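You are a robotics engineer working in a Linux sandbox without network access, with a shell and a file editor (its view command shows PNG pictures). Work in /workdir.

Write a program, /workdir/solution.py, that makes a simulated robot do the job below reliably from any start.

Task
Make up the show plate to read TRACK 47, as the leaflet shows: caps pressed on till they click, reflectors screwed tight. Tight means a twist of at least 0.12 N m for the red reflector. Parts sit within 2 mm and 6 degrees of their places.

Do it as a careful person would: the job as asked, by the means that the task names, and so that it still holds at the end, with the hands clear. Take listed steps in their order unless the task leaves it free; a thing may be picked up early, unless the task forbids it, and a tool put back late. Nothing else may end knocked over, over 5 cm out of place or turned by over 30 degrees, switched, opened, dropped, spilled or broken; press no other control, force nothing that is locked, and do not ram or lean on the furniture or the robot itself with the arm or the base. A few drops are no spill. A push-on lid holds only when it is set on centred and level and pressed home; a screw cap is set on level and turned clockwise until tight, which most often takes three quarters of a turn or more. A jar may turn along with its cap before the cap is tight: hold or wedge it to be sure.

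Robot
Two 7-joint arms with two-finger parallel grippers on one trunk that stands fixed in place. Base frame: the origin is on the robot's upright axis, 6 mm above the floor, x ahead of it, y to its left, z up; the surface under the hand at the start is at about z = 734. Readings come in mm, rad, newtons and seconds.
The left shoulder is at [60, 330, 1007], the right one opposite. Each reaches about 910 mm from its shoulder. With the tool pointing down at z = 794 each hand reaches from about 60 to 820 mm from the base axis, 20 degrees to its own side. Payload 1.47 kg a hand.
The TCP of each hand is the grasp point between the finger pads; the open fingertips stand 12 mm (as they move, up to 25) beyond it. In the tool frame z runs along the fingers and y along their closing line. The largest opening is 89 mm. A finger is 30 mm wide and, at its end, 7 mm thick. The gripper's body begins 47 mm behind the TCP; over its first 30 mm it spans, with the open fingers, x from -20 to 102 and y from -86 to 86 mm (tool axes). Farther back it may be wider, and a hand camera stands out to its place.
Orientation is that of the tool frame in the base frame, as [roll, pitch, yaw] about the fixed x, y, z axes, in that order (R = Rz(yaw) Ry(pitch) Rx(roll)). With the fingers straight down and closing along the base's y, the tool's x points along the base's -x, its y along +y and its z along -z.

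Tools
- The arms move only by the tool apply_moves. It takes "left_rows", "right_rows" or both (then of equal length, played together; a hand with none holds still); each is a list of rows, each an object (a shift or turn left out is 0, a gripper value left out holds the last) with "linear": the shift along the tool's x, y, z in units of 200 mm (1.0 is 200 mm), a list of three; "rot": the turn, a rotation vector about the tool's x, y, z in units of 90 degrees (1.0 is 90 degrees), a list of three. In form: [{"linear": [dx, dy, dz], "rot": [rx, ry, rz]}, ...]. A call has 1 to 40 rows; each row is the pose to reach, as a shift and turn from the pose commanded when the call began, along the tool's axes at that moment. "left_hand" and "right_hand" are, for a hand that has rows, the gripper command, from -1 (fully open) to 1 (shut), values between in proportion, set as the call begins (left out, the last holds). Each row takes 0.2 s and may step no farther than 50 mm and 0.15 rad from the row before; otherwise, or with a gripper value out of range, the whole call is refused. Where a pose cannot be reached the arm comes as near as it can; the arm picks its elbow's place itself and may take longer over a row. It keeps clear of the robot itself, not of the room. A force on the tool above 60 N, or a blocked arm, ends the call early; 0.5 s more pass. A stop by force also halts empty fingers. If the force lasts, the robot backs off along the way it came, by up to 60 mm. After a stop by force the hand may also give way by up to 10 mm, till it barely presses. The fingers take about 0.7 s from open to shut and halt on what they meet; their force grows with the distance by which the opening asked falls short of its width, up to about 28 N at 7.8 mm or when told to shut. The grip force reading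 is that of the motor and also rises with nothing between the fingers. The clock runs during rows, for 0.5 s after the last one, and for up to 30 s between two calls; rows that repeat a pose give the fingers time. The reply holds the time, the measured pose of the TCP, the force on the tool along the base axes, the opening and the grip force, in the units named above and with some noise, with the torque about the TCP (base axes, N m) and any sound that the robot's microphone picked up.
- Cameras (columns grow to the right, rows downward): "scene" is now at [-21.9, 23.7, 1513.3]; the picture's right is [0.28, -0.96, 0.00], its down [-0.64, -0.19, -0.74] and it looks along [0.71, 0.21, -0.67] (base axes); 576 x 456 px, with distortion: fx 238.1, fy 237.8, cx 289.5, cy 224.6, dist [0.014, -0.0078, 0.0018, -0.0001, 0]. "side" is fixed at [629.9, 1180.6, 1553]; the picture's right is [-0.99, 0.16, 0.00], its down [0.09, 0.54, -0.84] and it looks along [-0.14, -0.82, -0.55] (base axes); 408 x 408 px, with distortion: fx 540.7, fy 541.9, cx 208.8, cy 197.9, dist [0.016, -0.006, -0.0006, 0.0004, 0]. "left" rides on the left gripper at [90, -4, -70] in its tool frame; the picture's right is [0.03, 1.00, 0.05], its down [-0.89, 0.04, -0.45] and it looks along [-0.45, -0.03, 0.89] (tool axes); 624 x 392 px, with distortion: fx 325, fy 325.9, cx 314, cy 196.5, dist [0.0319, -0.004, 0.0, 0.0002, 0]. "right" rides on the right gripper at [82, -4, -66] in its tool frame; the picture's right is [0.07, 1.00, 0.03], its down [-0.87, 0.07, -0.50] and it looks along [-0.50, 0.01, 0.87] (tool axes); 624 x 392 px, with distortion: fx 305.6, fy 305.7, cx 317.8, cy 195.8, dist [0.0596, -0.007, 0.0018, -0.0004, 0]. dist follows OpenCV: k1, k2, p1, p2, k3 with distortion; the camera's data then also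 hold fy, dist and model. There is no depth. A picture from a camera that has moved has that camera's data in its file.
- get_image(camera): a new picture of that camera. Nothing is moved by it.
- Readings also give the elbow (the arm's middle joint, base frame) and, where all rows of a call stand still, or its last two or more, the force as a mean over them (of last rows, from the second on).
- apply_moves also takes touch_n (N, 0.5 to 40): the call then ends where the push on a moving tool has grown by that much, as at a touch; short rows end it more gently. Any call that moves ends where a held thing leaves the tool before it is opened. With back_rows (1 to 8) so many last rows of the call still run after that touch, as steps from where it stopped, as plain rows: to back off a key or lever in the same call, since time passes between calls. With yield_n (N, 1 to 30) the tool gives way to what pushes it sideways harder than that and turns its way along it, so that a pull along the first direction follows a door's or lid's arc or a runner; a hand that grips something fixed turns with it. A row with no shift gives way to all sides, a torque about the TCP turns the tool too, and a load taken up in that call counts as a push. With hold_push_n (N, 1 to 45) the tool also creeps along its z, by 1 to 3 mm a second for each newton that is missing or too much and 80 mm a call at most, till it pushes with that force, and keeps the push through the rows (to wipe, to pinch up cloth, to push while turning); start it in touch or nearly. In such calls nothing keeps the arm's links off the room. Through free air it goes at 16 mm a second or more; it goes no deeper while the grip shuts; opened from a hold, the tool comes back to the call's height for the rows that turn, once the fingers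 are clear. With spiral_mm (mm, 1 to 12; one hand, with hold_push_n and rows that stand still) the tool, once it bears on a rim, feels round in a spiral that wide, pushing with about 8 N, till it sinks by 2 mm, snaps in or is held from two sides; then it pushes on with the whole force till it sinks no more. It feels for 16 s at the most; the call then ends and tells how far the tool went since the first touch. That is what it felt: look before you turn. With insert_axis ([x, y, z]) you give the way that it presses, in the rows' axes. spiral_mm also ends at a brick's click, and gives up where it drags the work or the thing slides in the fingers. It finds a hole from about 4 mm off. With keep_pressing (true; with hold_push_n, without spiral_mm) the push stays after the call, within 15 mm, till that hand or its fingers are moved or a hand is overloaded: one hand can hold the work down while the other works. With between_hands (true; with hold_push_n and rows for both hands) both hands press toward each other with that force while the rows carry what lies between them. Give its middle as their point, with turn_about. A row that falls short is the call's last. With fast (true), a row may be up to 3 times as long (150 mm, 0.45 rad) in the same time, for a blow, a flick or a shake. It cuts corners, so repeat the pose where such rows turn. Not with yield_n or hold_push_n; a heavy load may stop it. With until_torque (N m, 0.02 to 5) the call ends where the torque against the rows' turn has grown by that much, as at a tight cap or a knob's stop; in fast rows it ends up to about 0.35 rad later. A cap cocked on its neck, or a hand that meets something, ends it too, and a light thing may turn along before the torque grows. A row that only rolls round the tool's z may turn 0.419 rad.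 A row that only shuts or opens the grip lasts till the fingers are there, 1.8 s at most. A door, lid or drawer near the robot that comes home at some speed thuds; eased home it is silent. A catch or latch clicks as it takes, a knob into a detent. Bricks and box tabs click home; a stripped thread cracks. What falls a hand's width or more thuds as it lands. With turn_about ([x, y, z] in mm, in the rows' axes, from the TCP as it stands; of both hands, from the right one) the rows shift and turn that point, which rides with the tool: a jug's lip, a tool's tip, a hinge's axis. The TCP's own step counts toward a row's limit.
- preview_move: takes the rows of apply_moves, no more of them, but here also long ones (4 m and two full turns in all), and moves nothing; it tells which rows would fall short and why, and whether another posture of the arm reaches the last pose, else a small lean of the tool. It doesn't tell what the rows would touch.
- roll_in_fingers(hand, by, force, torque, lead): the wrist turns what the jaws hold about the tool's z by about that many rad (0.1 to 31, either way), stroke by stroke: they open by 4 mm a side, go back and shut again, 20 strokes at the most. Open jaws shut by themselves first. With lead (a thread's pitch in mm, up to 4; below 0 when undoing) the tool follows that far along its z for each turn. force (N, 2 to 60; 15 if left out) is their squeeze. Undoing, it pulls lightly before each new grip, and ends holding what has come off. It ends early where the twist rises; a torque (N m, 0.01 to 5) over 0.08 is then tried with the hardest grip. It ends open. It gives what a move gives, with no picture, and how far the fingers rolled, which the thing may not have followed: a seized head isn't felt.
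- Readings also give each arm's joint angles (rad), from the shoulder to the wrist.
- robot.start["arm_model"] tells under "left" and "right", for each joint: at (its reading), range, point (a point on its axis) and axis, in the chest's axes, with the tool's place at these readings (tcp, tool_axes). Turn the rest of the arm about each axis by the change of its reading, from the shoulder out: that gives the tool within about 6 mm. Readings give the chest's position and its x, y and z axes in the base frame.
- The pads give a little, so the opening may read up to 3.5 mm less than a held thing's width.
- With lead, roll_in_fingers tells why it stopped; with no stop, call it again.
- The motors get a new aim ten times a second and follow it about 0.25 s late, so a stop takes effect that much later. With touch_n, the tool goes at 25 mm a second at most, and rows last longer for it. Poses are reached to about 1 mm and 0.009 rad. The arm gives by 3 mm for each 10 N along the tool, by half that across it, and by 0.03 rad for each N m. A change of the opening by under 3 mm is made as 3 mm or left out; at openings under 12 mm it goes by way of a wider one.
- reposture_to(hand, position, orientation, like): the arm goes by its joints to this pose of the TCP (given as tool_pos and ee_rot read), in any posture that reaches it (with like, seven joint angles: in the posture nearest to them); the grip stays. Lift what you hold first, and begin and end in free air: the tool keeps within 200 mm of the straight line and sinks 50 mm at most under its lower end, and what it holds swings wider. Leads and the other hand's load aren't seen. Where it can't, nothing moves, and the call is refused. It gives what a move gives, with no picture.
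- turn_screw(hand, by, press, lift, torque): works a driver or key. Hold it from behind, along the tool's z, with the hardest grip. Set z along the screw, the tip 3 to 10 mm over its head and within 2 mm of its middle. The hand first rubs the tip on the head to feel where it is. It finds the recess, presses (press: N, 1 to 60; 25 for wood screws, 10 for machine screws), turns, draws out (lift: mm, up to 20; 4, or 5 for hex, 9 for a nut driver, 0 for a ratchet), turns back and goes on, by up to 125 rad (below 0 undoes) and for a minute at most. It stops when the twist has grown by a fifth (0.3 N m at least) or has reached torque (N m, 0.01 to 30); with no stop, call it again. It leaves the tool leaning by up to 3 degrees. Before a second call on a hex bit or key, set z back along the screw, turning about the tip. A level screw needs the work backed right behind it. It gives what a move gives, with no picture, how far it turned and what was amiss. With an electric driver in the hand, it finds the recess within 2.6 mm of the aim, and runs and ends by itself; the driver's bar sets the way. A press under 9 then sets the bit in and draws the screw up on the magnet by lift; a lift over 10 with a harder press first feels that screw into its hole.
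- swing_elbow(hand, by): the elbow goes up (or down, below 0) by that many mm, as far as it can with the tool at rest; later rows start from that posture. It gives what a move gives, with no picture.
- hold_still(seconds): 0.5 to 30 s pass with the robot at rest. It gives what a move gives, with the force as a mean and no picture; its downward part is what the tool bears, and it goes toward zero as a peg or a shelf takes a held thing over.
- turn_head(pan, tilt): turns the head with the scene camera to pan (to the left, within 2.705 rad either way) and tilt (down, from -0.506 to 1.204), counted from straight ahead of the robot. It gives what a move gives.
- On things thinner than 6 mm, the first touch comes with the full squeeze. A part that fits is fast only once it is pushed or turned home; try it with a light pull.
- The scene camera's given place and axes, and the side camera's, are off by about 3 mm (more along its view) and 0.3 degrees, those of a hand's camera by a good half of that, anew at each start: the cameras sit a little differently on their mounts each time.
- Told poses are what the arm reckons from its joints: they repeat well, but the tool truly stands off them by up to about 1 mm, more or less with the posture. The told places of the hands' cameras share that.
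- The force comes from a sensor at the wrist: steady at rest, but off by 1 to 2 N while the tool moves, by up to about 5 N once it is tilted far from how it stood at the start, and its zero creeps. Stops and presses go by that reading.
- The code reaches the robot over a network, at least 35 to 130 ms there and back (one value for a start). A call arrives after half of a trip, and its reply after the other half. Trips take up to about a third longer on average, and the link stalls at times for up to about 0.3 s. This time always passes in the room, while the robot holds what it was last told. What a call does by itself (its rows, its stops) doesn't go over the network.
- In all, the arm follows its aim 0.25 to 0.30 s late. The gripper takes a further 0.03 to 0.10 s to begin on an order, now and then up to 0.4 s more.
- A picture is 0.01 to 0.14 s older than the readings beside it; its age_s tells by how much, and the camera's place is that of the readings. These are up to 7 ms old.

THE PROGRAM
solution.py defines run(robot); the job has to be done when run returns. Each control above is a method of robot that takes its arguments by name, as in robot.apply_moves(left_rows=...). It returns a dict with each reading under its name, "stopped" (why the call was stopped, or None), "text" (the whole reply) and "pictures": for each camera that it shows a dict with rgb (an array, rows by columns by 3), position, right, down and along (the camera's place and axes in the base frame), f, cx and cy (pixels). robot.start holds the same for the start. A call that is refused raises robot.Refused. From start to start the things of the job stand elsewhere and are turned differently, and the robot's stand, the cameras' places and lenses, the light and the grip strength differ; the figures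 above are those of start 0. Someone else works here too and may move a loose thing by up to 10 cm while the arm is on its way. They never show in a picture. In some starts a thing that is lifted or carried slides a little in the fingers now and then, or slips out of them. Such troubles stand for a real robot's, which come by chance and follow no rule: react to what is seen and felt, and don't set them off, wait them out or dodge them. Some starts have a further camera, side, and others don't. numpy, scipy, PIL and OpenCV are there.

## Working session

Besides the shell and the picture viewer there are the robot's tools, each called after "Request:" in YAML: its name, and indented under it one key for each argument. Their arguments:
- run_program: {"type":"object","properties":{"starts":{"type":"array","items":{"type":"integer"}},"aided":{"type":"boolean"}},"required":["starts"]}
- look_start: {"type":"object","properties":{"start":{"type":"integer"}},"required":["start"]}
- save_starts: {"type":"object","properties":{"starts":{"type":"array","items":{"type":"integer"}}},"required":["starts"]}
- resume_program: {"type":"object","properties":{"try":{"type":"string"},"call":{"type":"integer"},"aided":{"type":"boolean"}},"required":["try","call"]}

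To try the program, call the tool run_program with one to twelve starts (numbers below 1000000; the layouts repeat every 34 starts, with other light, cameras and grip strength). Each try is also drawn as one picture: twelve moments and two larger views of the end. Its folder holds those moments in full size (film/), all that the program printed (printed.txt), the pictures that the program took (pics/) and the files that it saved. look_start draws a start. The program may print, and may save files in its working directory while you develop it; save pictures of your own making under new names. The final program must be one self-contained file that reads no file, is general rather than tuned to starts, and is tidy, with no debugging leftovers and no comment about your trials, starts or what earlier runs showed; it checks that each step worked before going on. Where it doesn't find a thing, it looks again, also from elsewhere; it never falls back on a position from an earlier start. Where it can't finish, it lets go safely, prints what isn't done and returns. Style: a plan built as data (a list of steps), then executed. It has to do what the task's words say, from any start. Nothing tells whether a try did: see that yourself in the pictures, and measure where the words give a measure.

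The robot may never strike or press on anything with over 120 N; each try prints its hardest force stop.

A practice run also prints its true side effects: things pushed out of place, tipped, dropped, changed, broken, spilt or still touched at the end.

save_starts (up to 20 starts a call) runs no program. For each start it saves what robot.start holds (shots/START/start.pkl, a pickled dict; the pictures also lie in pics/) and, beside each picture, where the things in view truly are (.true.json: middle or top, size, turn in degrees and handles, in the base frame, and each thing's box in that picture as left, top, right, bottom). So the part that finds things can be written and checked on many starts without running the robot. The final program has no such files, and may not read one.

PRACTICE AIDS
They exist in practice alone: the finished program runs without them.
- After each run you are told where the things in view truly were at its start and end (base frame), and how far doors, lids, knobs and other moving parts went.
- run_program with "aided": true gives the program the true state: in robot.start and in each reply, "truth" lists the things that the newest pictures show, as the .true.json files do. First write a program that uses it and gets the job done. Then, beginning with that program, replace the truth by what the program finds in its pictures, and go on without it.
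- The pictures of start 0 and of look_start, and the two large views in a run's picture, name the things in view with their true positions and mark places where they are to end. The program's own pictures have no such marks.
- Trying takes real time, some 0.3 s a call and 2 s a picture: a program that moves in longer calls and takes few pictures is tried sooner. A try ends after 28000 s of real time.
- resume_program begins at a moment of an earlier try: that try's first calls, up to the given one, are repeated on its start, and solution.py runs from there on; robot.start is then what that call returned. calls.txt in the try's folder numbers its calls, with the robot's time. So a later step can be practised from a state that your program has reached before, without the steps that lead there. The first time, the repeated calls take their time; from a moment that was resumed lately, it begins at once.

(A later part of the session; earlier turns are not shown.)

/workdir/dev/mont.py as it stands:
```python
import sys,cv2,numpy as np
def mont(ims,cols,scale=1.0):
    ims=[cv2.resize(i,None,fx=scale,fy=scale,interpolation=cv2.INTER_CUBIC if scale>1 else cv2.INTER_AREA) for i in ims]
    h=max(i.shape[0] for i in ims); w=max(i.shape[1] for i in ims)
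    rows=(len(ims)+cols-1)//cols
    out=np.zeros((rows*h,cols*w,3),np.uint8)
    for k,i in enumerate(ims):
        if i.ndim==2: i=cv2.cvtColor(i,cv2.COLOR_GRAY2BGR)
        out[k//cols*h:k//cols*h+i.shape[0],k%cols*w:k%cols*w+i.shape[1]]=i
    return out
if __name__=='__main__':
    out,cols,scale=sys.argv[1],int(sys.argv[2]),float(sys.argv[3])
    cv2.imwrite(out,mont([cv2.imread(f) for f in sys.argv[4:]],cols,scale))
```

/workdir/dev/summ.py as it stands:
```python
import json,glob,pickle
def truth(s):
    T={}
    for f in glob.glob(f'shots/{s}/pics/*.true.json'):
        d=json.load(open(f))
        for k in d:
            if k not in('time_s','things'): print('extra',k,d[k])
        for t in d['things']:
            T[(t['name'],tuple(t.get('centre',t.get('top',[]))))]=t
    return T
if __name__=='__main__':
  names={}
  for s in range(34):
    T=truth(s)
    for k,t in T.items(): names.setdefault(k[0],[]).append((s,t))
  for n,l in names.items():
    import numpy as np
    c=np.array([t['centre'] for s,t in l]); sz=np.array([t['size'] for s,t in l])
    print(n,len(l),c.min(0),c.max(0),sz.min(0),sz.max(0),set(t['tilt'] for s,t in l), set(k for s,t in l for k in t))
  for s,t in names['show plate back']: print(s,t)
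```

Request:
run_program:
  starts: [1]
  aided: true

```text
start 1: the program ran to its end; ended at 28 s after 26 calls; force stops 0; side effects: none; picture: runs/004_start1/film.png
truly, at the start (base frame, mm): letter t tile middle [427.0, 360.0, 736.0], turned 143.0 degrees; letter r tile middle [406.0, 266.0, 736.0], turned 77.0 degrees; letter a tile middle [424.0, 105.0, 736.0], turned -141.0 degrees; letter c tile middle [708.0, 352.0, 736.0], turned -28.0 degrees; letter k tile middle [586.0, 399.0, 736.0], turned 4.0 degrees; figure four tile middle [682.0, 185.0, 736.0], turned -79.0 degrees; figure seven tile middle [738.0, 250.0, 736.0], turned 150.0 degrees; clamp rail middle [665.0, 30.0, 736.0], turned -83.0 degrees; clamp rail middle [763.0, 5.0, 736.0], turned 92.0 degrees; black push cap middle [553.0, -280.0, 737.0], turned -169.0 degrees; black push cap middle [815.0, -238.0, 737.0], turned -152.0 degrees; black push cap middle [698.0, -105.0, 737.0], turned 129.0 degrees; black push cap middle [462.0, -211.0, 737.0], turned 52.0 degrees; red reflector middle [683.0, -345.0, 739.0], turned 37.0 degrees; red reflector middle [580.0, -225.0, 739.0], turned 152.0 degrees; show plate back middle [585.0, 10.0, 746.0], turned -90.0 degrees
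truly, at the end (base frame, mm): letter t tile middle [427.0, 360.0, 736.0], turned 143.0 degrees; letter r tile middle [406.0, 266.0, 736.0], turned 77.0 degrees; letter a tile middle [424.0, 105.0, 736.0], turned -141.0 degrees; letter c tile middle [708.0, 352.0, 736.0], turned -28.0 degrees; letter k tile middle [586.0, 399.0, 736.0], turned 4.0 degrees; figure four tile middle [682.0, 185.0, 736.0], turned -79.0 degrees; figure seven tile middle [738.0, 250.0, 736.0], turned 150.0 degrees; clamp rail middle [665.0, 30.0, 736.0], turned -83.0 degrees; clamp rail middle [763.0, 5.0, 736.0], turned 92.0 degrees; black push cap middle [553.0, -280.0, 737.0], turned -169.0 degrees; black push cap middle [815.0, -238.0, 737.0], turned -152.0 degrees; black push cap middle [698.0, -105.0, 737.0], turned 129.0 degrees; red reflector middle [683.0, -345.0, 739.0], turned 37.0 degrees; red reflector middle [580.0, -225.0, 739.0], turned 152.0 degrees; show plate back middle [585.0, 10.0, 746.0], turned -90.0 degrees; purple bolt pot middle [521.0, 436.0, 758.0], turned -139.0 degrees
1299.9]
left joints allow a turn about the tool's z of: [0.873, -5.236]
chest position: [0.0, 0.1, 1007.0]
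chest axes: [[1.0, 0.0, 0.0], [0.0, 1.0, 0.0], [0.0, 0.0, 1.0]]
head pan, tilt: [0.021, 0.923]
[{'name': 'letter t tile', 'centre': [427.0, 360.0, 736.0], 'size': [25.0, 49.0, 10.0], 'yaw': 143.0, 'tilt': 0, 'foot_top_z': [730.0, 741.0]}, {'name': 'letter r tile', 'centre': [406.0, 266.0, 736.0], 'size': [25.0, 49.0, 10.0], 'yaw': 77.0, 'tilt': 0, 'foot_top_z': [730.0, 741.0]}, {'name': 'letter a tile', 'centre': [424.0, 105.0, 736.0], 'size': [25.0, 49.0, 10.0], 'yaw': -141.0, 'tilt': 0, 'foot_top_z': [730.0, 741.0]}, {'name': 'letter c tile', 'centre': [708.0, 352.0, 736.0], 'size': [25.0, 49.0, 10.0], 'yaw': -28.0, 'tilt': 0, 'foot_top_z': [730.0, 741.0]}, {'name': 'letter k tile', 'centre': [586.0, 399.0, 736.0], 'size': [25.0, 49.0, 10.0], 'yaw': 4.0, 'tilt': 0, 'foot_top_z': [730.0, 741.0]}, {'name': 'figure four tile', 'centre': [682.0, 185.0, 736.0], 'size': [25.0, 49.0, 10.0], 'yaw': -79.0, 'tilt': 0, 'foot_top_z': [730.0, 741.0]}, {'name': 'figure seven tile', 'centre': [738.0, 250.0, 736.0], 'size': [25.0, 49.0, 10.0], 'yaw': 150.0, 'tilt': 0, 'foot_top_z': [730.0, 741.0]}, {'name': 'clamp rail', 'centre': [665.0, 30.0, 736.0], 'size': [207.0, 18.0, 11.0], 'yaw': -83.0, 'tilt': 0, 'foot_top_z': [730.0, 741.0]}, {'name': 'clamp rail', 'centre': [763.0, 5.0, 736.0], 'size': [207.0, 18.0, 11.0], 'yaw': 92.0, 'tilt': 0, 'foot_top_z': [730.0, 741.0]}, {'name': 'black push cap', 'centre': [553.0, -280.0, 737.0], 'size': [14.0, 14.0, 12.0], 'yaw': -169.0, 'tilt': 0, 'foot_top_z': [730.0, 743.0]}, {'name': 'black push cap', 'centre': [815.0, -238.0, 737.0], 'size': [14.0, 14.0, 12.0], 'yaw': -152.0, 'tilt': 0, 'foot_top_z': [730.0, 743.0]}, {'name': 'black push cap', 'centre': [698.0, -105.0, 737.0], 'size': [14.0, 14.0, 12.0], 'yaw': 129.0, 'tilt': 0, 'foot_top_z': [730.0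, 743.0]}, {'name': 'black push cap', 'centre': [462.0, -211.0, 737.0], 'size': [14.0, 14.0, 12.0], 'yaw': 52.0, 'tilt': 0, 'foot_top_z': [730.0, 743.0]}, {'name': 'red reflector', 'centre': [683.0, -345.0, 739.0], 'size': [24.0, 24.0, 17.0], 'yaw': 37.0, 'tilt': 0, 'foot_top_z': [730.0, 748.0]}, {'name': 'red reflector', 'centre': [580.0, -225.0, 739.0], 'size': [24.0, 24.0, 17.0], 'yaw': 152.0, 'tilt': 0, 'foot_top_z': [730.0, 748.0]}, {'name': 'show plate back', 'centre': [585.0, 10.0, 746.0], 'size': [274.0, 86.0, 25.0], 'yaw': -90.0, 'tilt': 0, 'foot_top_z': [733.0, 759.0]}]
```

```bash
cd /workdir; ls runs/004_start1 runs/004_start1/pics; head -c 3500 runs/004_start1/printed.txt | tail -c 300; sed -n 2,28p runs/004_start1/printed.txt | cut -c1-900; cat runs/004_start1/calls.txt | cut -c1-200 | head -8
```

```text
runs/004_start1:
a.pkl
calls.txt
film
film.png
p0.pkl
p1.pkl
p2.pkl
p3.pkl
pics
printed.txt
r0.pkl
r1.pkl
solution.py

runs/004_start1/pics:
000_left.json
000_left.png
000_right.json
000_right.png
000_scene.json
000_scene.png
000_side.json
000_side.png
003_left.json
003_left.png
006_left.json
006_left.png
008_left.json
008_left.png
010_left.json
010_left.png
012_left.json
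012_left.png
016_left.json
016_left.png
018_left.json
018_left.png
020_left.json
020_left.png
023_left.json
023_left.png
028_right.json
028_right.png
030_right.json
030_right.png
idth: 88.8
right_finger_force: 0.0
right_joint angles: [0.464, -0.321, -0.461, 2.238, -0.148, 1.197, -3.065]
right_elbow: [28.0, -371.9, 1299.9]
right joints allow a turn about the tool's z of: [6.283, 0.0]
chest position: [0.1, 0.2, 1007.0]
chest axes: [[1.0, -0.0001, -0.0001], [0.0001, 1.0, -0.000dict_keys(['stopped', 'text', 'time_s', 'left_tool_pos', 'left_ee_rot', 'left_force', 'left_ft_torque', 'left_grip_width', 'left_finger_force', 'left_joint angles', 'left_elbow', 'right_tool_pos', 'right_ee_rot', 'right_force', 'right_ft_torque', 'right_grip_width', 'right_finger_force', 'right_joint angles', 'right_elbow', "right joints allow a turn about the tool's z of", 'chest position', 'chest axes', 'head pan, tilt', 'truth', 'pictures'])
time_s: 1.8
left_tool_pos: [414.7, 205.3, 1061.6]
left_ee_rot: [3.14, -0.001, 3.142]
left_force: [0.4, 0.0, -0.3]
left_ft_torque: [0.01, 0.04, 0.0]
left_grip_width: 88.8
left_finger_force: 0.0
left_joint angles: [1.621, -0.719, -0.915, 2.082, -0.548, 1.555, -2.281]
left_elbow: [110.2, 496.0, 1249.1]
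right_tool_pos: [450.4, -349.7, 999.5]
right_ee_rot: [3.14, 0.0, -3.14]
right_force: [-0.5, 0.2, -0.4]
right_ft_torque: [-0.02, -0.09, 0.0]
right_grip_width: 88.8
right_finger_force: 0.0
right_joint angles: [0.464, -0.321, -0.461, 2.238, -0.148, 1.197, -3.065]
right_elbow: [28.0, -371.9, 1299.9]
right joints allow a turn about the tool's z of: [6.283, 0.0]
chest position: [0.1, 0.2, 1007.0]
chest axes: [[1.0, -0.0001, -0.0001], [0.0001, 1.0, -0.0001], [0.0001, 0.0001, 1.0]]
head pan, tilt: [0.023, 0.923]
dict_keys([])
time_s: 4.2
left_tool_pos: [699.0, 29.4, 999.3]
left_ee_rot: [3.138, 0.597, 3.136]
left_force: [0.9, -2.7, -2.9]
1 1.8 s apply_moves
2 4.2 s apply_moves
3 4.4 s get_image
4 5.9 s apply_moves
5 6.0 s get_image
6 7.4 s apply_moves
7 7.6 s get_image
8 9.2 s apply_moves
```

```bash
cd /workdir; P=runs/004_start1/pics; python3 dev/mont.py dev/m1.png 1 2 $P/003_left.png;  python3 dev/mont.py dev/m2.png 2 1.4 $P/{006,010,008,012}_left.png; python3 dev/mont.py dev/m3.png 2 1.4 $P/{016,018,020,023}_left.png $P/0{28,30}_right.png
```

```text
(no output)
```

View /workdir/dev/m1.png

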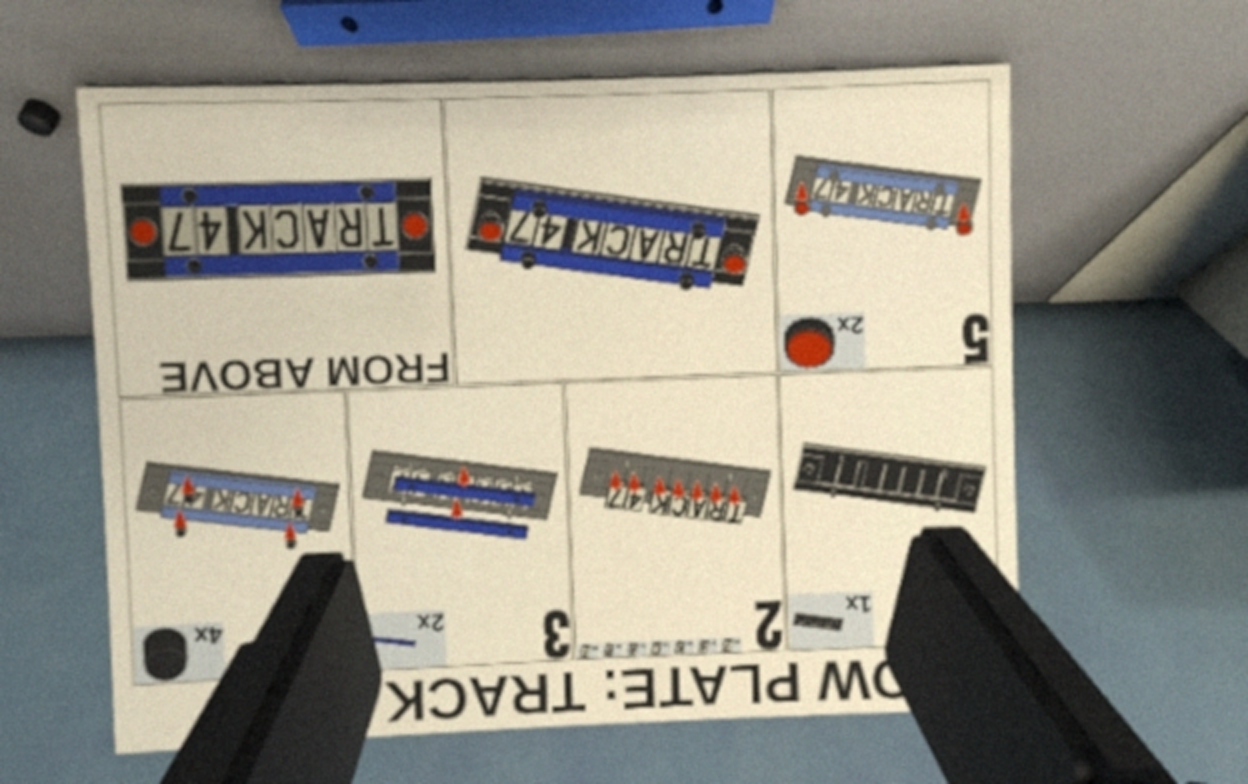

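View /workdir/dev/m2.png

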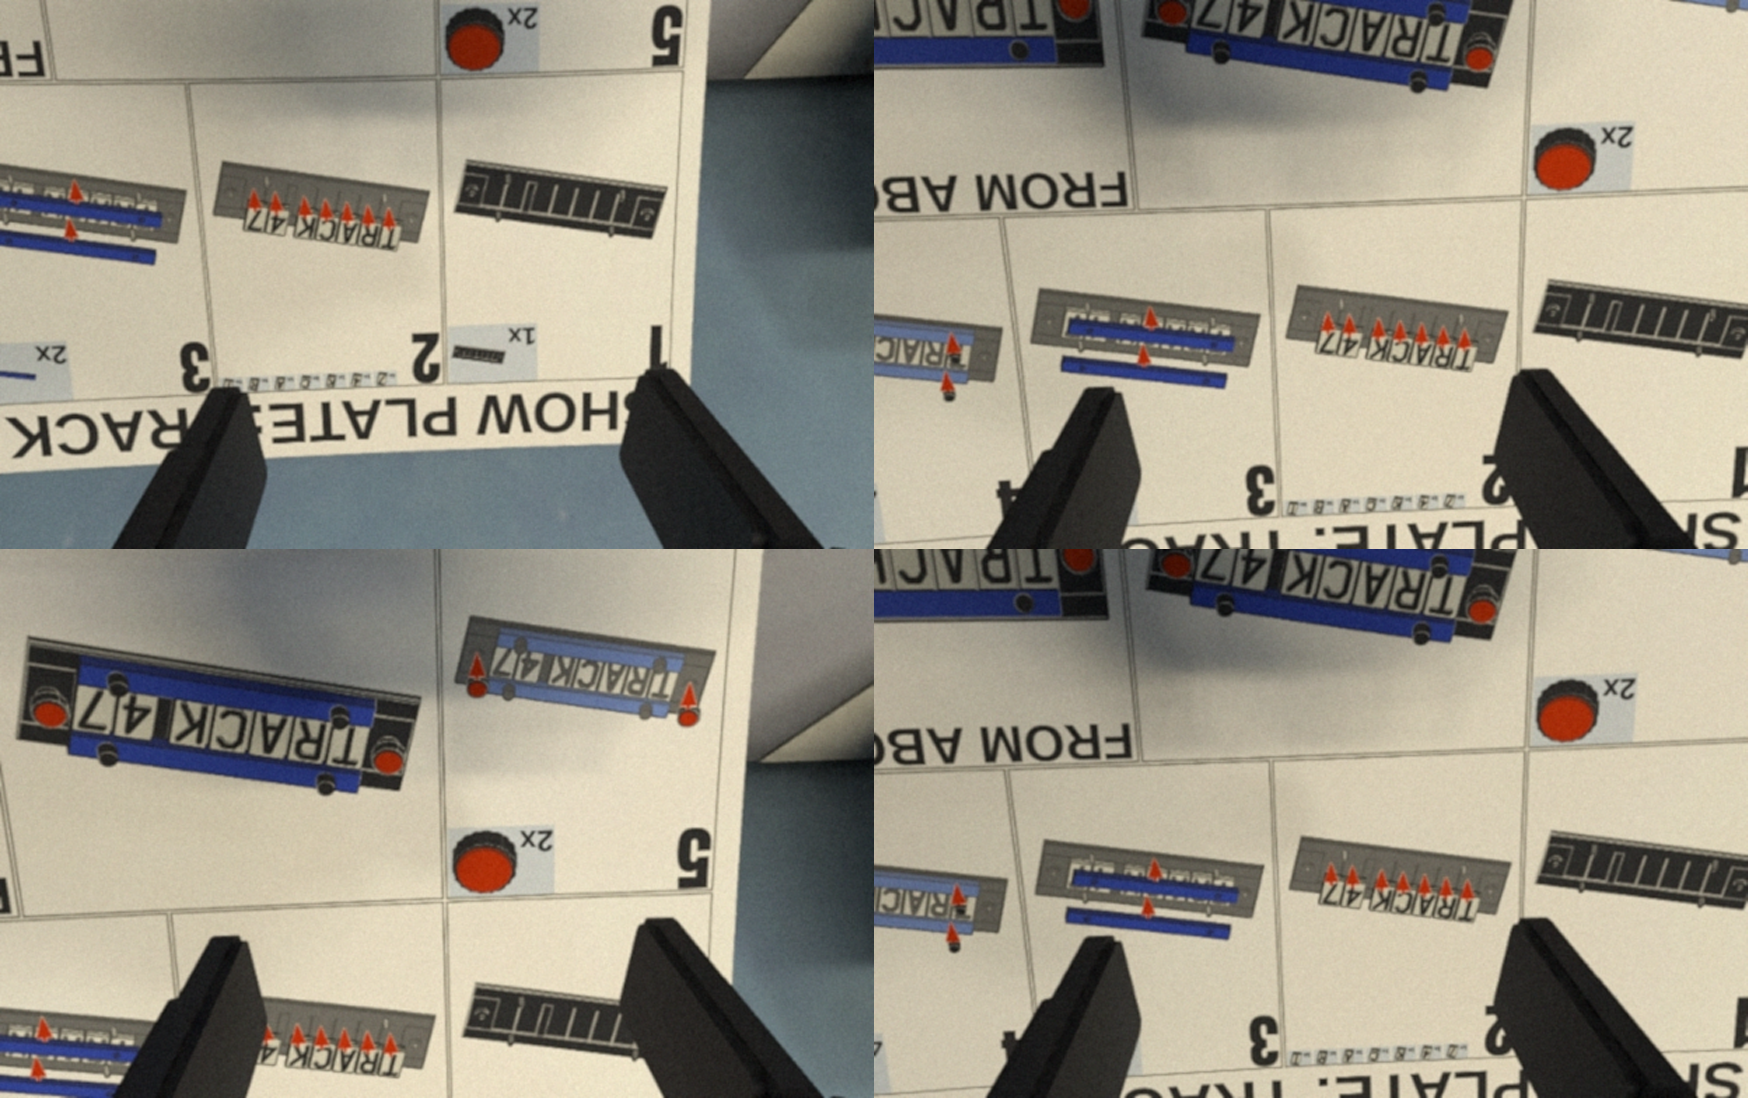

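View /workdir/dev/m3.png

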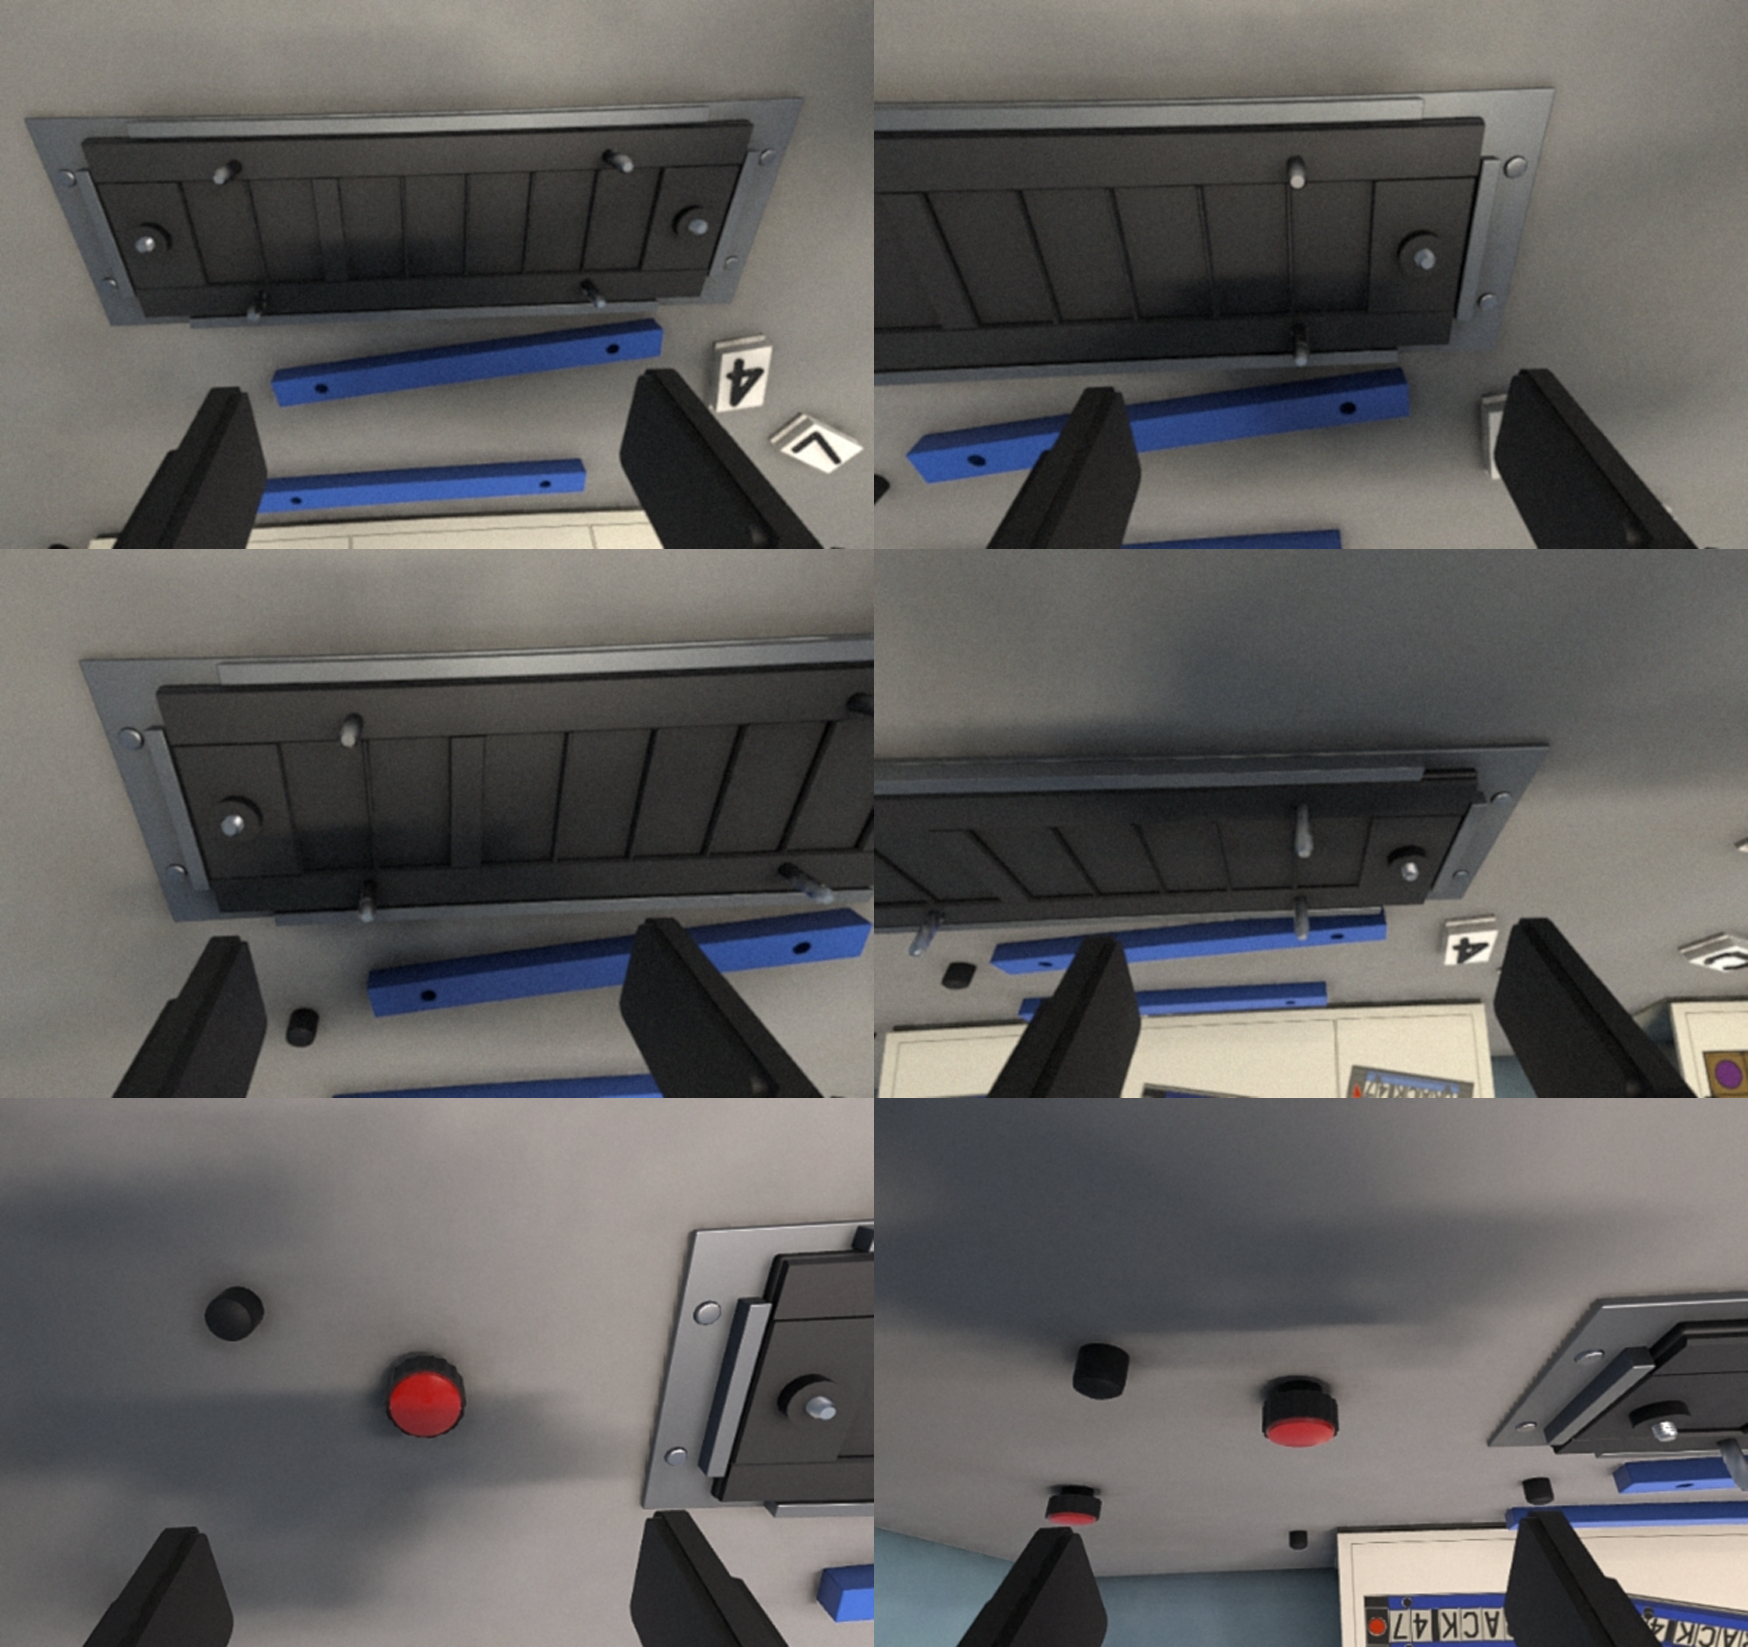

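Request:
save_starts:
  starts: [34,35,36,37,38,39,40,41,42,43,44,45,46,47,48,49,50,51,52,53]

```text
shots/34: start.pkl, pics/000_scene.true.json, pics/000_right.true.json, pics/000_left.true.json, pics/000_side.true.json
shots/35: start.pkl, pics/000_scene.true.json, pics/000_right.true.json, pics/000_left.true.json, pics/000_side.true.json
shots/36: start.pkl, pics/000_scene.true.json, pics/000_right.true.json, pics/000_left.true.json, pics/000_side.true.json
shots/37: start.pkl, pics/000_scene.true.json, pics/000_right.true.json, pics/000_left.true.json, pics/000_side.true.json
shots/38: start.pkl, pics/000_scene.true.json, pics/000_right.true.json, pics/000_left.true.json, pics/000_side.true.json
shots/39: start.pkl, pics/000_scene.true.json, pics/000_right.true.json, pics/000_left.true.json, pics/000_side.true.json
shots/40: start.pkl, pics/000_scene.true.json, pics/000_right.true.json, pics/000_left.true.json, pics/000_side.true.json
shots/41: start.pkl, pics/000_scene.true.json, pics/000_right.true.json, pics/000_left.true.json, pics/000_side.true.json
shots/42: start.pkl, pics/000_scene.true.json, pics/000_right.true.json, pics/000_left.true.json, pics/000_side.true.json
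shots/43: start.pkl, pics/000_scene.true.json, pics/000_right.true.json, pics/000_left.true.json, pics/000_side.true.json
shots/44: start.pkl, pics/000_scene.true.json, pics/000_right.true.json, pics/000_left.true.json, pics/000_side.true.json
shots/45: start.pkl, pics/000_scene.true.json, pics/000_right.true.json, pics/000_left.true.json, pics/000_side.true.json
shots/46: start.pkl, pics/000_scene.true.json, pics/000_right.true.json, pics/000_left.true.json, pics/000_side.true.json
shots/47: start.pkl, pics/000_scene.true.json, pics/000_right.true.json, pics/000_left.true.json, pics/000_side.true.json
shots/48: start.pkl, pics/000_scene.true.json, pics/000_right.true.json, pics/000_left.true.json, pics/000_side.true.json
shots/49: start.pkl, pics/000_scene.true.json, pics/000_right.true.json, pics/000_left.true.json, pics/000_side.true.json
shots/50: start.pkl, pics/000_scene.true.json, pics/000_right.true.json, pics/000_left.true.json, pics/000_side.true.json
shots/51: start.pkl, pics/000_scene.true.json, pics/000_right.true.json, pics/000_left.true.json, pics/000_side.true.json
shots/52: start.pkl, pics/000_scene.true.json, pics/000_right.true.json, pics/000_left.true.json, pics/000_side.true.json
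shots/53: start.pkl, pics/000_scene.true.json, pics/000_right.true.json, pics/000_left.true.json, pics/000_side.true.json
```

Request:
save_starts:
  starts: [54,55,56,57,58,59,60,61,62,63,64,65,66,67,68,69,102,103,136,137]

```text
shots/54: start.pkl, pics/000_scene.true.json, pics/000_right.true.json, pics/000_left.true.json, pics/000_side.true.json
shots/55: start.pkl, pics/000_scene.true.json, pics/000_right.true.json, pics/000_left.true.json, pics/000_side.true.json
shots/56: start.pkl, pics/000_scene.true.json, pics/000_right.true.json, pics/000_left.true.json, pics/000_side.true.json
shots/57: start.pkl, pics/000_scene.true.json, pics/000_right.true.json, pics/000_left.true.json, pics/000_side.true.json
shots/58: start.pkl, pics/000_scene.true.json, pics/000_right.true.json, pics/000_left.true.json, pics/000_side.true.json
shots/59: start.pkl, pics/000_scene.true.json, pics/000_right.true.json, pics/000_left.true.json, pics/000_side.true.json
shots/60: start.pkl, pics/000_scene.true.json, pics/000_right.true.json, pics/000_left.true.json, pics/000_side.true.json
shots/61: start.pkl, pics/000_scene.true.json, pics/000_right.true.json, pics/000_left.true.json, pics/000_side.true.json
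shots/62: start.pkl, pics/000_scene.true.json, pics/000_right.true.json, pics/000_left.true.json, pics/000_side.true.json
shots/63: start.pkl, pics/000_scene.true.json, pics/000_right.true.json, pics/000_left.true.json, pics/000_side.true.json
shots/64: start.pkl, pics/000_scene.true.json, pics/000_right.true.json, pics/000_left.true.json, pics/000_side.true.json
shots/65: start.pkl, pics/000_scene.true.json, pics/000_right.true.json, pics/000_left.true.json, pics/000_side.true.json
shots/66: start.pkl, pics/000_scene.true.json, pics/000_right.true.json, pics/000_left.true.json, pics/000_side.true.json
shots/67: start.pkl, pics/000_scene.true.json, pics/000_right.true.json, pics/000_left.true.json, pics/000_side.true.json
shots/68: start.pkl, pics/000_scene.true.json, pics/000_right.true.json, pics/000_left.true.json, pics/000_side.true.json
shots/69: start.pkl, pics/000_scene.true.json, pics/000_right.true.json, pics/000_left.true.json, pics/000_side.true.json
shots/102: start.pkl, pics/000_scene.true.json, pics/000_right.true.json, pics/000_left.true.json, pics/000_side.true.json
shots/103: start.pkl, pics/000_scene.true.json, pics/000_right.true.json, pics/000_left.true.json, pics/000_side.true.json
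shots/136: start.pkl, pics/000_scene.true.json, pics/000_right.true.json, pics/000_left.true.json, pics/000_side.true.json
shots/137: start.pkl, pics/000_scene.true.json, pics/000_right.true.json, pics/000_left.true.json, pics/000_side.true.json
```

```bash
cd /workdir; cat > dev/s2.py <<'E'
import sys; sys.path.insert(0,'dev')
from summ import truth
import numpy as np, pickle
for s in (1,35,69,103):
    print(s, ' '.join(f"{k[0].split()[1][:4]}:{int(k[1][0])},{int(k[1][1])},{int(t['yaw'])}" for k,t in sorted(truth(s).items())), [t['size'] for k,t in truth(s).items() if 'rail' in k[0]][0])
for s in range(68):
    T=truth(s); o=[]
    for k,t in T.items():
        c=np.array(k[1]); dl=np.hypot(c[0]-60,c[1]-330); dr=np.hypot(c[0]-60,c[1]+330)
        if min(dl,dr)>740: o.append(f"{k[0].split()[1][:4]}({int(c[0])},{int(c[1])}){int(min(dl,dr))}")
        if t['tilt']: o.append('TILT')
    if o: print(s,' '.join(o))
E
python3 dev/s2.py
```

```text
1 push:462,-211,52 push:553,-280,-169 push:698,-105,129 push:815,-238,-152 rail:665,30,-83 rail:763,5,92 four:682,185,-79 seve:738,250,150 a:424,105,-141 c:708,352,-28 k:586,399,4 r:406,266,77 t:427,360,143 refl:580,-225,152 refl:683,-345,37 plat:585,10,-90 [207.0, 18.0, 11.0]
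35 push:462,-211,52 push:553,-280,-169 push:698,-105,129 push:815,-238,-152 rail:665,30,-83 rail:763,5,92 four:682,185,-79 seve:738,250,150 a:424,105,-141 c:708,352,-28 k:586,399,4 r:406,266,77 t:427,360,143 refl:580,-225,152 refl:683,-345,37 plat:585,10,-90 [207.0, 18.0, 11.0]
69 push:462,-211,52 push:553,-280,-169 push:698,-105,129 push:815,-238,-152 rail:665,30,-83 rail:763,5,92 four:682,185,-79 seve:738,250,150 a:424,105,-141 c:708,352,-28 k:586,399,4 r:406,266,77 t:427,360,143 refl:580,-225,152 refl:683,-345,37 plat:585,10,-90 [207.0, 18.0, 11.0]
103 push:462,-211,52 push:553,-280,-169 push:698,-105,129 push:815,-238,-152 rail:665,30,-83 rail:763,5,92 four:682,185,-79 one:506,255,-84 seve:738,250,150 a:424,105,-141 c:708,352,-28 k:586,399,4 r:406,266,77 t:427,360,143 refl:580,-225,152 refl:683,-345,37 [207.0, 18.0, 11.0]
0 a(804,339)744 push(866,-251)809
1 rail(763,5)774 push(815,-238)760
4 four(770,-2)782 seve(859,164)816
5 rail(754,-13)762
6 k(828,348)768 rail(763,93)741 rail(829,138)792
7 k(815,394)757 rail(749,-34)749
8 seve(812,302)752
9 k(798,262)741 rail(741,5)754
10 four(854,221)801
11 a(858,186)810 rail(789,-61)777
12 rail(792,-44)785
13 push(781,-13)787
16 seve(791,174)747
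17 rail(825,-266)767 rail(768,31)768 push(795,-149)756
18 rail(729,2)745
19 a(832,246)776 seve(783,150)745
22 r(734,-3)749 four(861,141)822
23 seve(795,216)743 rail(809,-70)792
24 t(851,68)833
25 t(872,251)815 rail(805,-70)789
26 rail(827,-403)770 rail(777,73)761 push(772,-92)750
27 c(760,42)756 four(798,179)753
28 four(740,-30)743 refl(780,-113)751
29 rail(778,-59)767
30 rail(809,23)809
31 a(840,289)781 rail(774,-42)769
32 c(876,259)819 rail(772,-49)765
33 r(830,275)771 a(749,46)745 k(868,150)827 rail(777,-116)748
34 a(804,339)744 push(866,-251)809
35 rail(763,5)774 push(815,-238)760
38 four(770,-2)782 seve(859,164)816
39 rail(754,-13)762
40 k(828,348)768 rail(763,93)741 rail(829,138)792
41 k(815,394)757 rail(749,-34)749
42 seve(812,302)752
43 k(798,262)741 rail(741,5)754
44 four(854,221)801
45 a(858,186)810 rail(789,-61)777
46 rail(792,-44)785
47 push(781,-13)787
50 seve(791,174)747
51 rail(825,-266)767 rail(768,31)768 push(795,-149)756
52 rail(729,2)745
53 a(831,246)775 seve(783,150)745
56 r(734,-3)749 four(861,141)822
57 seve(795,216)743 rail(809,-70)792
58 t(851,68)833
59 t(872,251)815 rail(805,-70)789
60 rail(827,-403)770 rail(777,73)761 push(772,-92)750
61 c(760,42)756 four(798,179)753
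62 four(740,-30)743 refl(780,-113)751
63 rail(778,-59)767
64 rail(809,23)809
65 a(840,289)781 rail(774,-42)769
66 c(876,259)819 rail(772,-49)765
67 r(830,275)771 a(749,46)745 k(868,150)827 rail(777,-116)748
```

```bash
cd /workdir; cat > dev/lib0.py <<'E'
import numpy as np, cv2, pickle, math
from scipy.spatial.transform import Rotation as Rot
D=math.pi/180
def down(yaw=0.0, pitch=0.0):
    return Rot.from_euler('z', yaw).as_matrix() @ Rot.from_euler('y', -pitch).as_matrix() @ np.diag([-1., 1., -1.])

class Bot:
    def __init__(s, robot):
        s.r = robot; s.last = robot.start; s.n = 0; s.yp={'left':(0.,0.),'right':(0.,0.)}; s.log=[]
    def pose(s, h):
        return np.array(s.last[h+'_tool_pos'], float), Rot.from_euler('xyz', s.last[h+'_ee_rot']).as_matrix()
    def call(s, name, **kw):
        rep = getattr(s.r, name)(**kw)
        if 'left_tool_pos' in rep: s.last = rep
        return rep
    def move(s, h, p=None, yaw=None, pitch=None, grip=None, step=45., extra=0, **kw):
        p0, R0 = s.pose(h); y0,t0=s.yp[h]
        p = p0 if p is None else np.array(p, float); yaw=y0 if yaw is None else yaw; pitch=t0 if pitch is None else pitch
        n = max(1, int(math.ceil(max(np.linalg.norm(p-p0)/step, math.hypot(yaw-y0,pitch-t0)/0.12))))
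        ks=list(range(1,n+1))+[n]*extra
        while ks:
            pc,Rc=s.pose(h)
            rows=[dict(linear=(Rc.T@(p0+(p-p0)*k/n-pc)/200).tolist(), rot=(Rot.from_matrix(Rc.T@down(y0+(yaw-y0)*k/n,t0+(pitch-t0)*k/n)).as_rotvec()/(np.pi/2)).tolist()) for k in ks[:40]]
            ks=ks[40:]
            kw[h+'_rows'] = rows
            if grip is not None: kw[h+'_hand'] = grip
            r=s.call('apply_moves', **kw)
        s.yp[h]=(yaw,pitch)
        pc,Rc=s.pose(h)
        print(h,np.round(p),round(yaw/D),round(pitch/D),'err',np.round(pc-p,1),np.round(Rot.from_matrix(Rc@down(yaw,pitch).T).as_rotvec(),3),r['stopped'],r[h+'_joint angles'],r[h+'_grip_width'],r[h+'_force'])
        return r
    def snap(s, cam, name):
        rep = s.call('get_image', camera=cam)
        s.log.append((name,cam,rep))
        return rep
    def save(s): pickle.dump(s.log,open('log.pkl','wb'))
    def look(s,h,pt,dist,yaw,pitch,name):
        R=down(yaw,pitch); cam=np.array([90,-4,-70.]) if h=='left' else np.array([82,-4,-66.]); al=np.array([-.38,0,.925])
        s.move(h,np.array(pt)-R@(cam+al*dist),yaw,pitch,extra=2); return s.snap(h,name)
E
cat dev/lib0.py - > solution.py <<'E'
def run(robot):
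    b=Bot(robot)
    b.move('right',[350,-400,950],-0.5,0)
    b.move('left',[400,0,850],0,0)
    for h in ('left','right'):
      for g in (-1,-0.5,-0.2,0,0.3,0.5,0.7,1,-1):
        b.move(h,grip=g,extra=4); r=b.snap(h,f'fing{g}')
    print(r.keys()); print(r['text'])
    tiles=dict(A=(424,105),R=(406,266),T=(427,360),one=(506,255),P=(587,324),K=(586,399),C=(708,352),seven=(738,250),four=(682,185))
    for n,(x,y) in tiles.items():
        b.look('left',(x,y,740),175 if n in 'KCP' else 125,0.3,-0.1 if x<600 else 0.,n)
        b.move('left',b.pose('left')[0]+[0,0,60])
    for yaw in (0,39,84,129,174,219,264):
        b.look('left',(424,105,740),125,yaw*D,0,'Aspin')
    for yaw in (219,129,39):
        b.look('left',(424,105,740),160,yaw*D,0.6,'Alow')
    b.move('left',[500,50,880],0,0)
    for yaw in (0,45,90,135,180,225,270):
        b.move('left',[585,10,870],yaw*D,0,extra=2); b.snap('left','Pspin')
    for yaw in (270,180,90,0):
      for y in ((120,70,10,-50,-100) if yaw%180 else (-100,-50,10,70,120)):
        b.move('left',[585,y,795],yaw*D,0,extra=2); b.snap('left','Pnear')
    for y in (120,70):
        b.look('left',(585,y,745),175,0,0.6,'Plow')
    b.move('left',[500,50,880],0,0)
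    b.save()
E
```

```text
(no output)
```

Request:
run_program:
  starts: [1]

```text
start 1: the program crashed; ended at 124 s after 113 calls; force stops 0; side effects: none; picture: runs/007_start1/film.png
truly, at the start (base frame, mm): letter t tile middle [427.0, 360.0, 736.0], turned 143.0 degrees; letter r tile middle [406.0, 266.0, 736.0], turned 77.0 degrees; letter a tile middle [424.0, 105.0, 736.0], turned -141.0 degrees; letter c tile middle [708.0, 352.0, 736.0], turned -28.0 degrees; letter k tile middle [586.0, 399.0, 736.0], turned 4.0 degrees; figure four tile middle [682.0, 185.0, 736.0], turned -79.0 degrees; figure seven tile middle [738.0, 250.0, 736.0], turned 150.0 degrees; clamp rail middle [665.0, 30.0, 736.0], turned -83.0 degrees; clamp rail middle [763.0, 5.0, 736.0], turned 92.0 degrees; black push cap middle [553.0, -280.0, 737.0], turned -169.0 degrees; black push cap middle [815.0, -238.0, 737.0], turned -152.0 degrees; black push cap middle [698.0, -105.0, 737.0], turned 129.0 degrees; black push cap middle [462.0, -211.0, 737.0], turned 52.0 degrees; red reflector middle [683.0, -345.0, 739.0], turned 37.0 degrees; red reflector middle [580.0, -225.0, 739.0], turned 152.0 degrees; show plate back middle [585.0, 10.0, 746.0], turned -90.0 degrees
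truly, at the end (base frame, mm): letter t tile middle [427.0, 360.0, 736.0], turned 143.0 degrees; letter r tile middle [406.0, 266.0, 736.0], turned 77.0 degrees; letter a tile middle [424.0, 105.0, 736.0], turned -141.0 degrees; letter c tile middle [708.0, 352.0, 736.0], turned -28.0 degrees; letter k tile middle [586.0, 399.0, 736.0], turned 4.0 degrees; figure four tile middle [682.0, 185.0, 736.0], turned -79.0 degrees; figure seven tile middle [738.0, 250.0, 736.0], turned 150.0 degrees; clamp rail middle [665.0, 30.0, 736.0], turned -83.0 degrees; clamp rail middle [763.0, 5.0, 736.0], turned 92.0 degrees; black push cap middle [553.0, -280.0, 737.0], turned -169.0 degrees; black push cap middle [815.0, -238.0, 737.0], turned -152.0 degrees; black push cap middle [698.0, -105.0, 737.0], turned 129.0 degrees; black push cap middle [462.0, -211.0, 737.0], turned 52.0 degrees; red reflector middle [683.0, -345.0, 739.0], turned 37.0 degrees; red reflector middle [580.0, -225.0, 739.0], turned 152.0 degrees; show plate back middle [585.0, 10.0, 746.0], turned -90.0 degrees
7] 88.8 [0.0, -0.2, -0.2]
left [585.  10. 870.] 90 0 err [-0.1 -0.2 -0.5] [-0.003  0.002  0.004] None [2.864, -1.141, -1.751, 1.447, -1.119, 1.459, -0.463] 88.8 [0.1, 0.2, 0.0]
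left [585.  10. 870.] 135 0 err [ 0.2 -0.1  0.3] [0.003 0.001 0.001] None [2.88, -1.091, -1.808, 1.445, -1.059, 1.424, 0.302] 88.8 [0.0, 0.1, -0.2]
left [585.  10. 870.] 180 0 err [-0.1 -0.4  0. ] [ 0.002  0.003 -0.006] None [2.899, -1.025, -1.89, 1.454, -0.976, 1.367, 1.052] 88.8 [-0.1, -0.1, 0.1]
left [585.  10. 870.] 225 0 err [-0.2  0.  -0.2] [-0.002 -0.007  0.004] None [2.92, -0.948, -1.981, 1.478, -0.888, 1.293, 1.817] 88.8 [0.3, 0.1, -0.1]
left [585.  10. 870.] 270 0 err [ 0.   0.  -0.4] [-0.004  0.002  0.003] None [2.965, -0.883, -2.082, 1.478, -0.785, 1.246, 2.553] 88.8 [-0.2, -0.1, 0.1]
left [585. 120. 795.] 270 0 err [-0.2  0.5  0.7] [0.003 0.002 0.   ] None [2.683, -0.873, -2.107, 1.772, -0.874, 1.04, 2.485] 88.8 [-0.1, 0.0, -0.3]
left [585.  70. 795.] 270 0 err [ 0.3  0.2 -0.1] [0.005 0.002 0.   ] None [2.82, -0.92, -2.128, 1.669, -0.88, 1.077, 2.545] 88.8 [0.0, 0.2, -0.1]
left [585.  10. 795.] 270 0 err [-0.5 -0.4  0.3] [-0.004  0.002  0.   ] None [2.983, -0.986, -2.147, 1.525, -0.881, 1.124, 2.597] 88.8 [-0.2, 0.1, -0.2]
left [585. -50. 795.] 270 0 err [-0.1 -0.1  0. ] [-0.003 -0.004 -0.002] None [3.06, -1.283, -1.847, 1.307, -1.218, 1.388, 2.723] 88.8 [-0.1, -0.1, -0.4]
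left [ 585. -100.  795.] 270 0 err [-0.3 43.  -0.3] [-0.002 -0.002 -0.006] None [3.058, -1.491, -1.58, 1.269, -1.492, 1.585, 2.751] 88.8 [-0.6, 0.7, -0.6]
left [ 585. -100.  795.] 180 0 err [-0.1 42.9  0. ] [ 0.    -0.003  1.545] None [3.061, -1.489, -1.581, 1.264, -1.491, 1.587, 2.728] 88.8 [0.1, -0.2, -0.2]
Traceback (most recent call last):
  File "solution.py", line 61, in run
    b.move('left',[585,y,795],yaw*D,0,extra=2); b.snap('left','Pnear')
    ~~~~~~^^^^^^^^^^^^^^^^^^^^^^^^^^^^^^^^^^^^
  File "solution.py", line 27, in move
    r=s.call('apply_moves', **kw)
  File "solution.py", line 13, in call
    rep = getattr(s.r, name)(**kw)
Refused: row 1 steps farther than a row can; nothing moved
```

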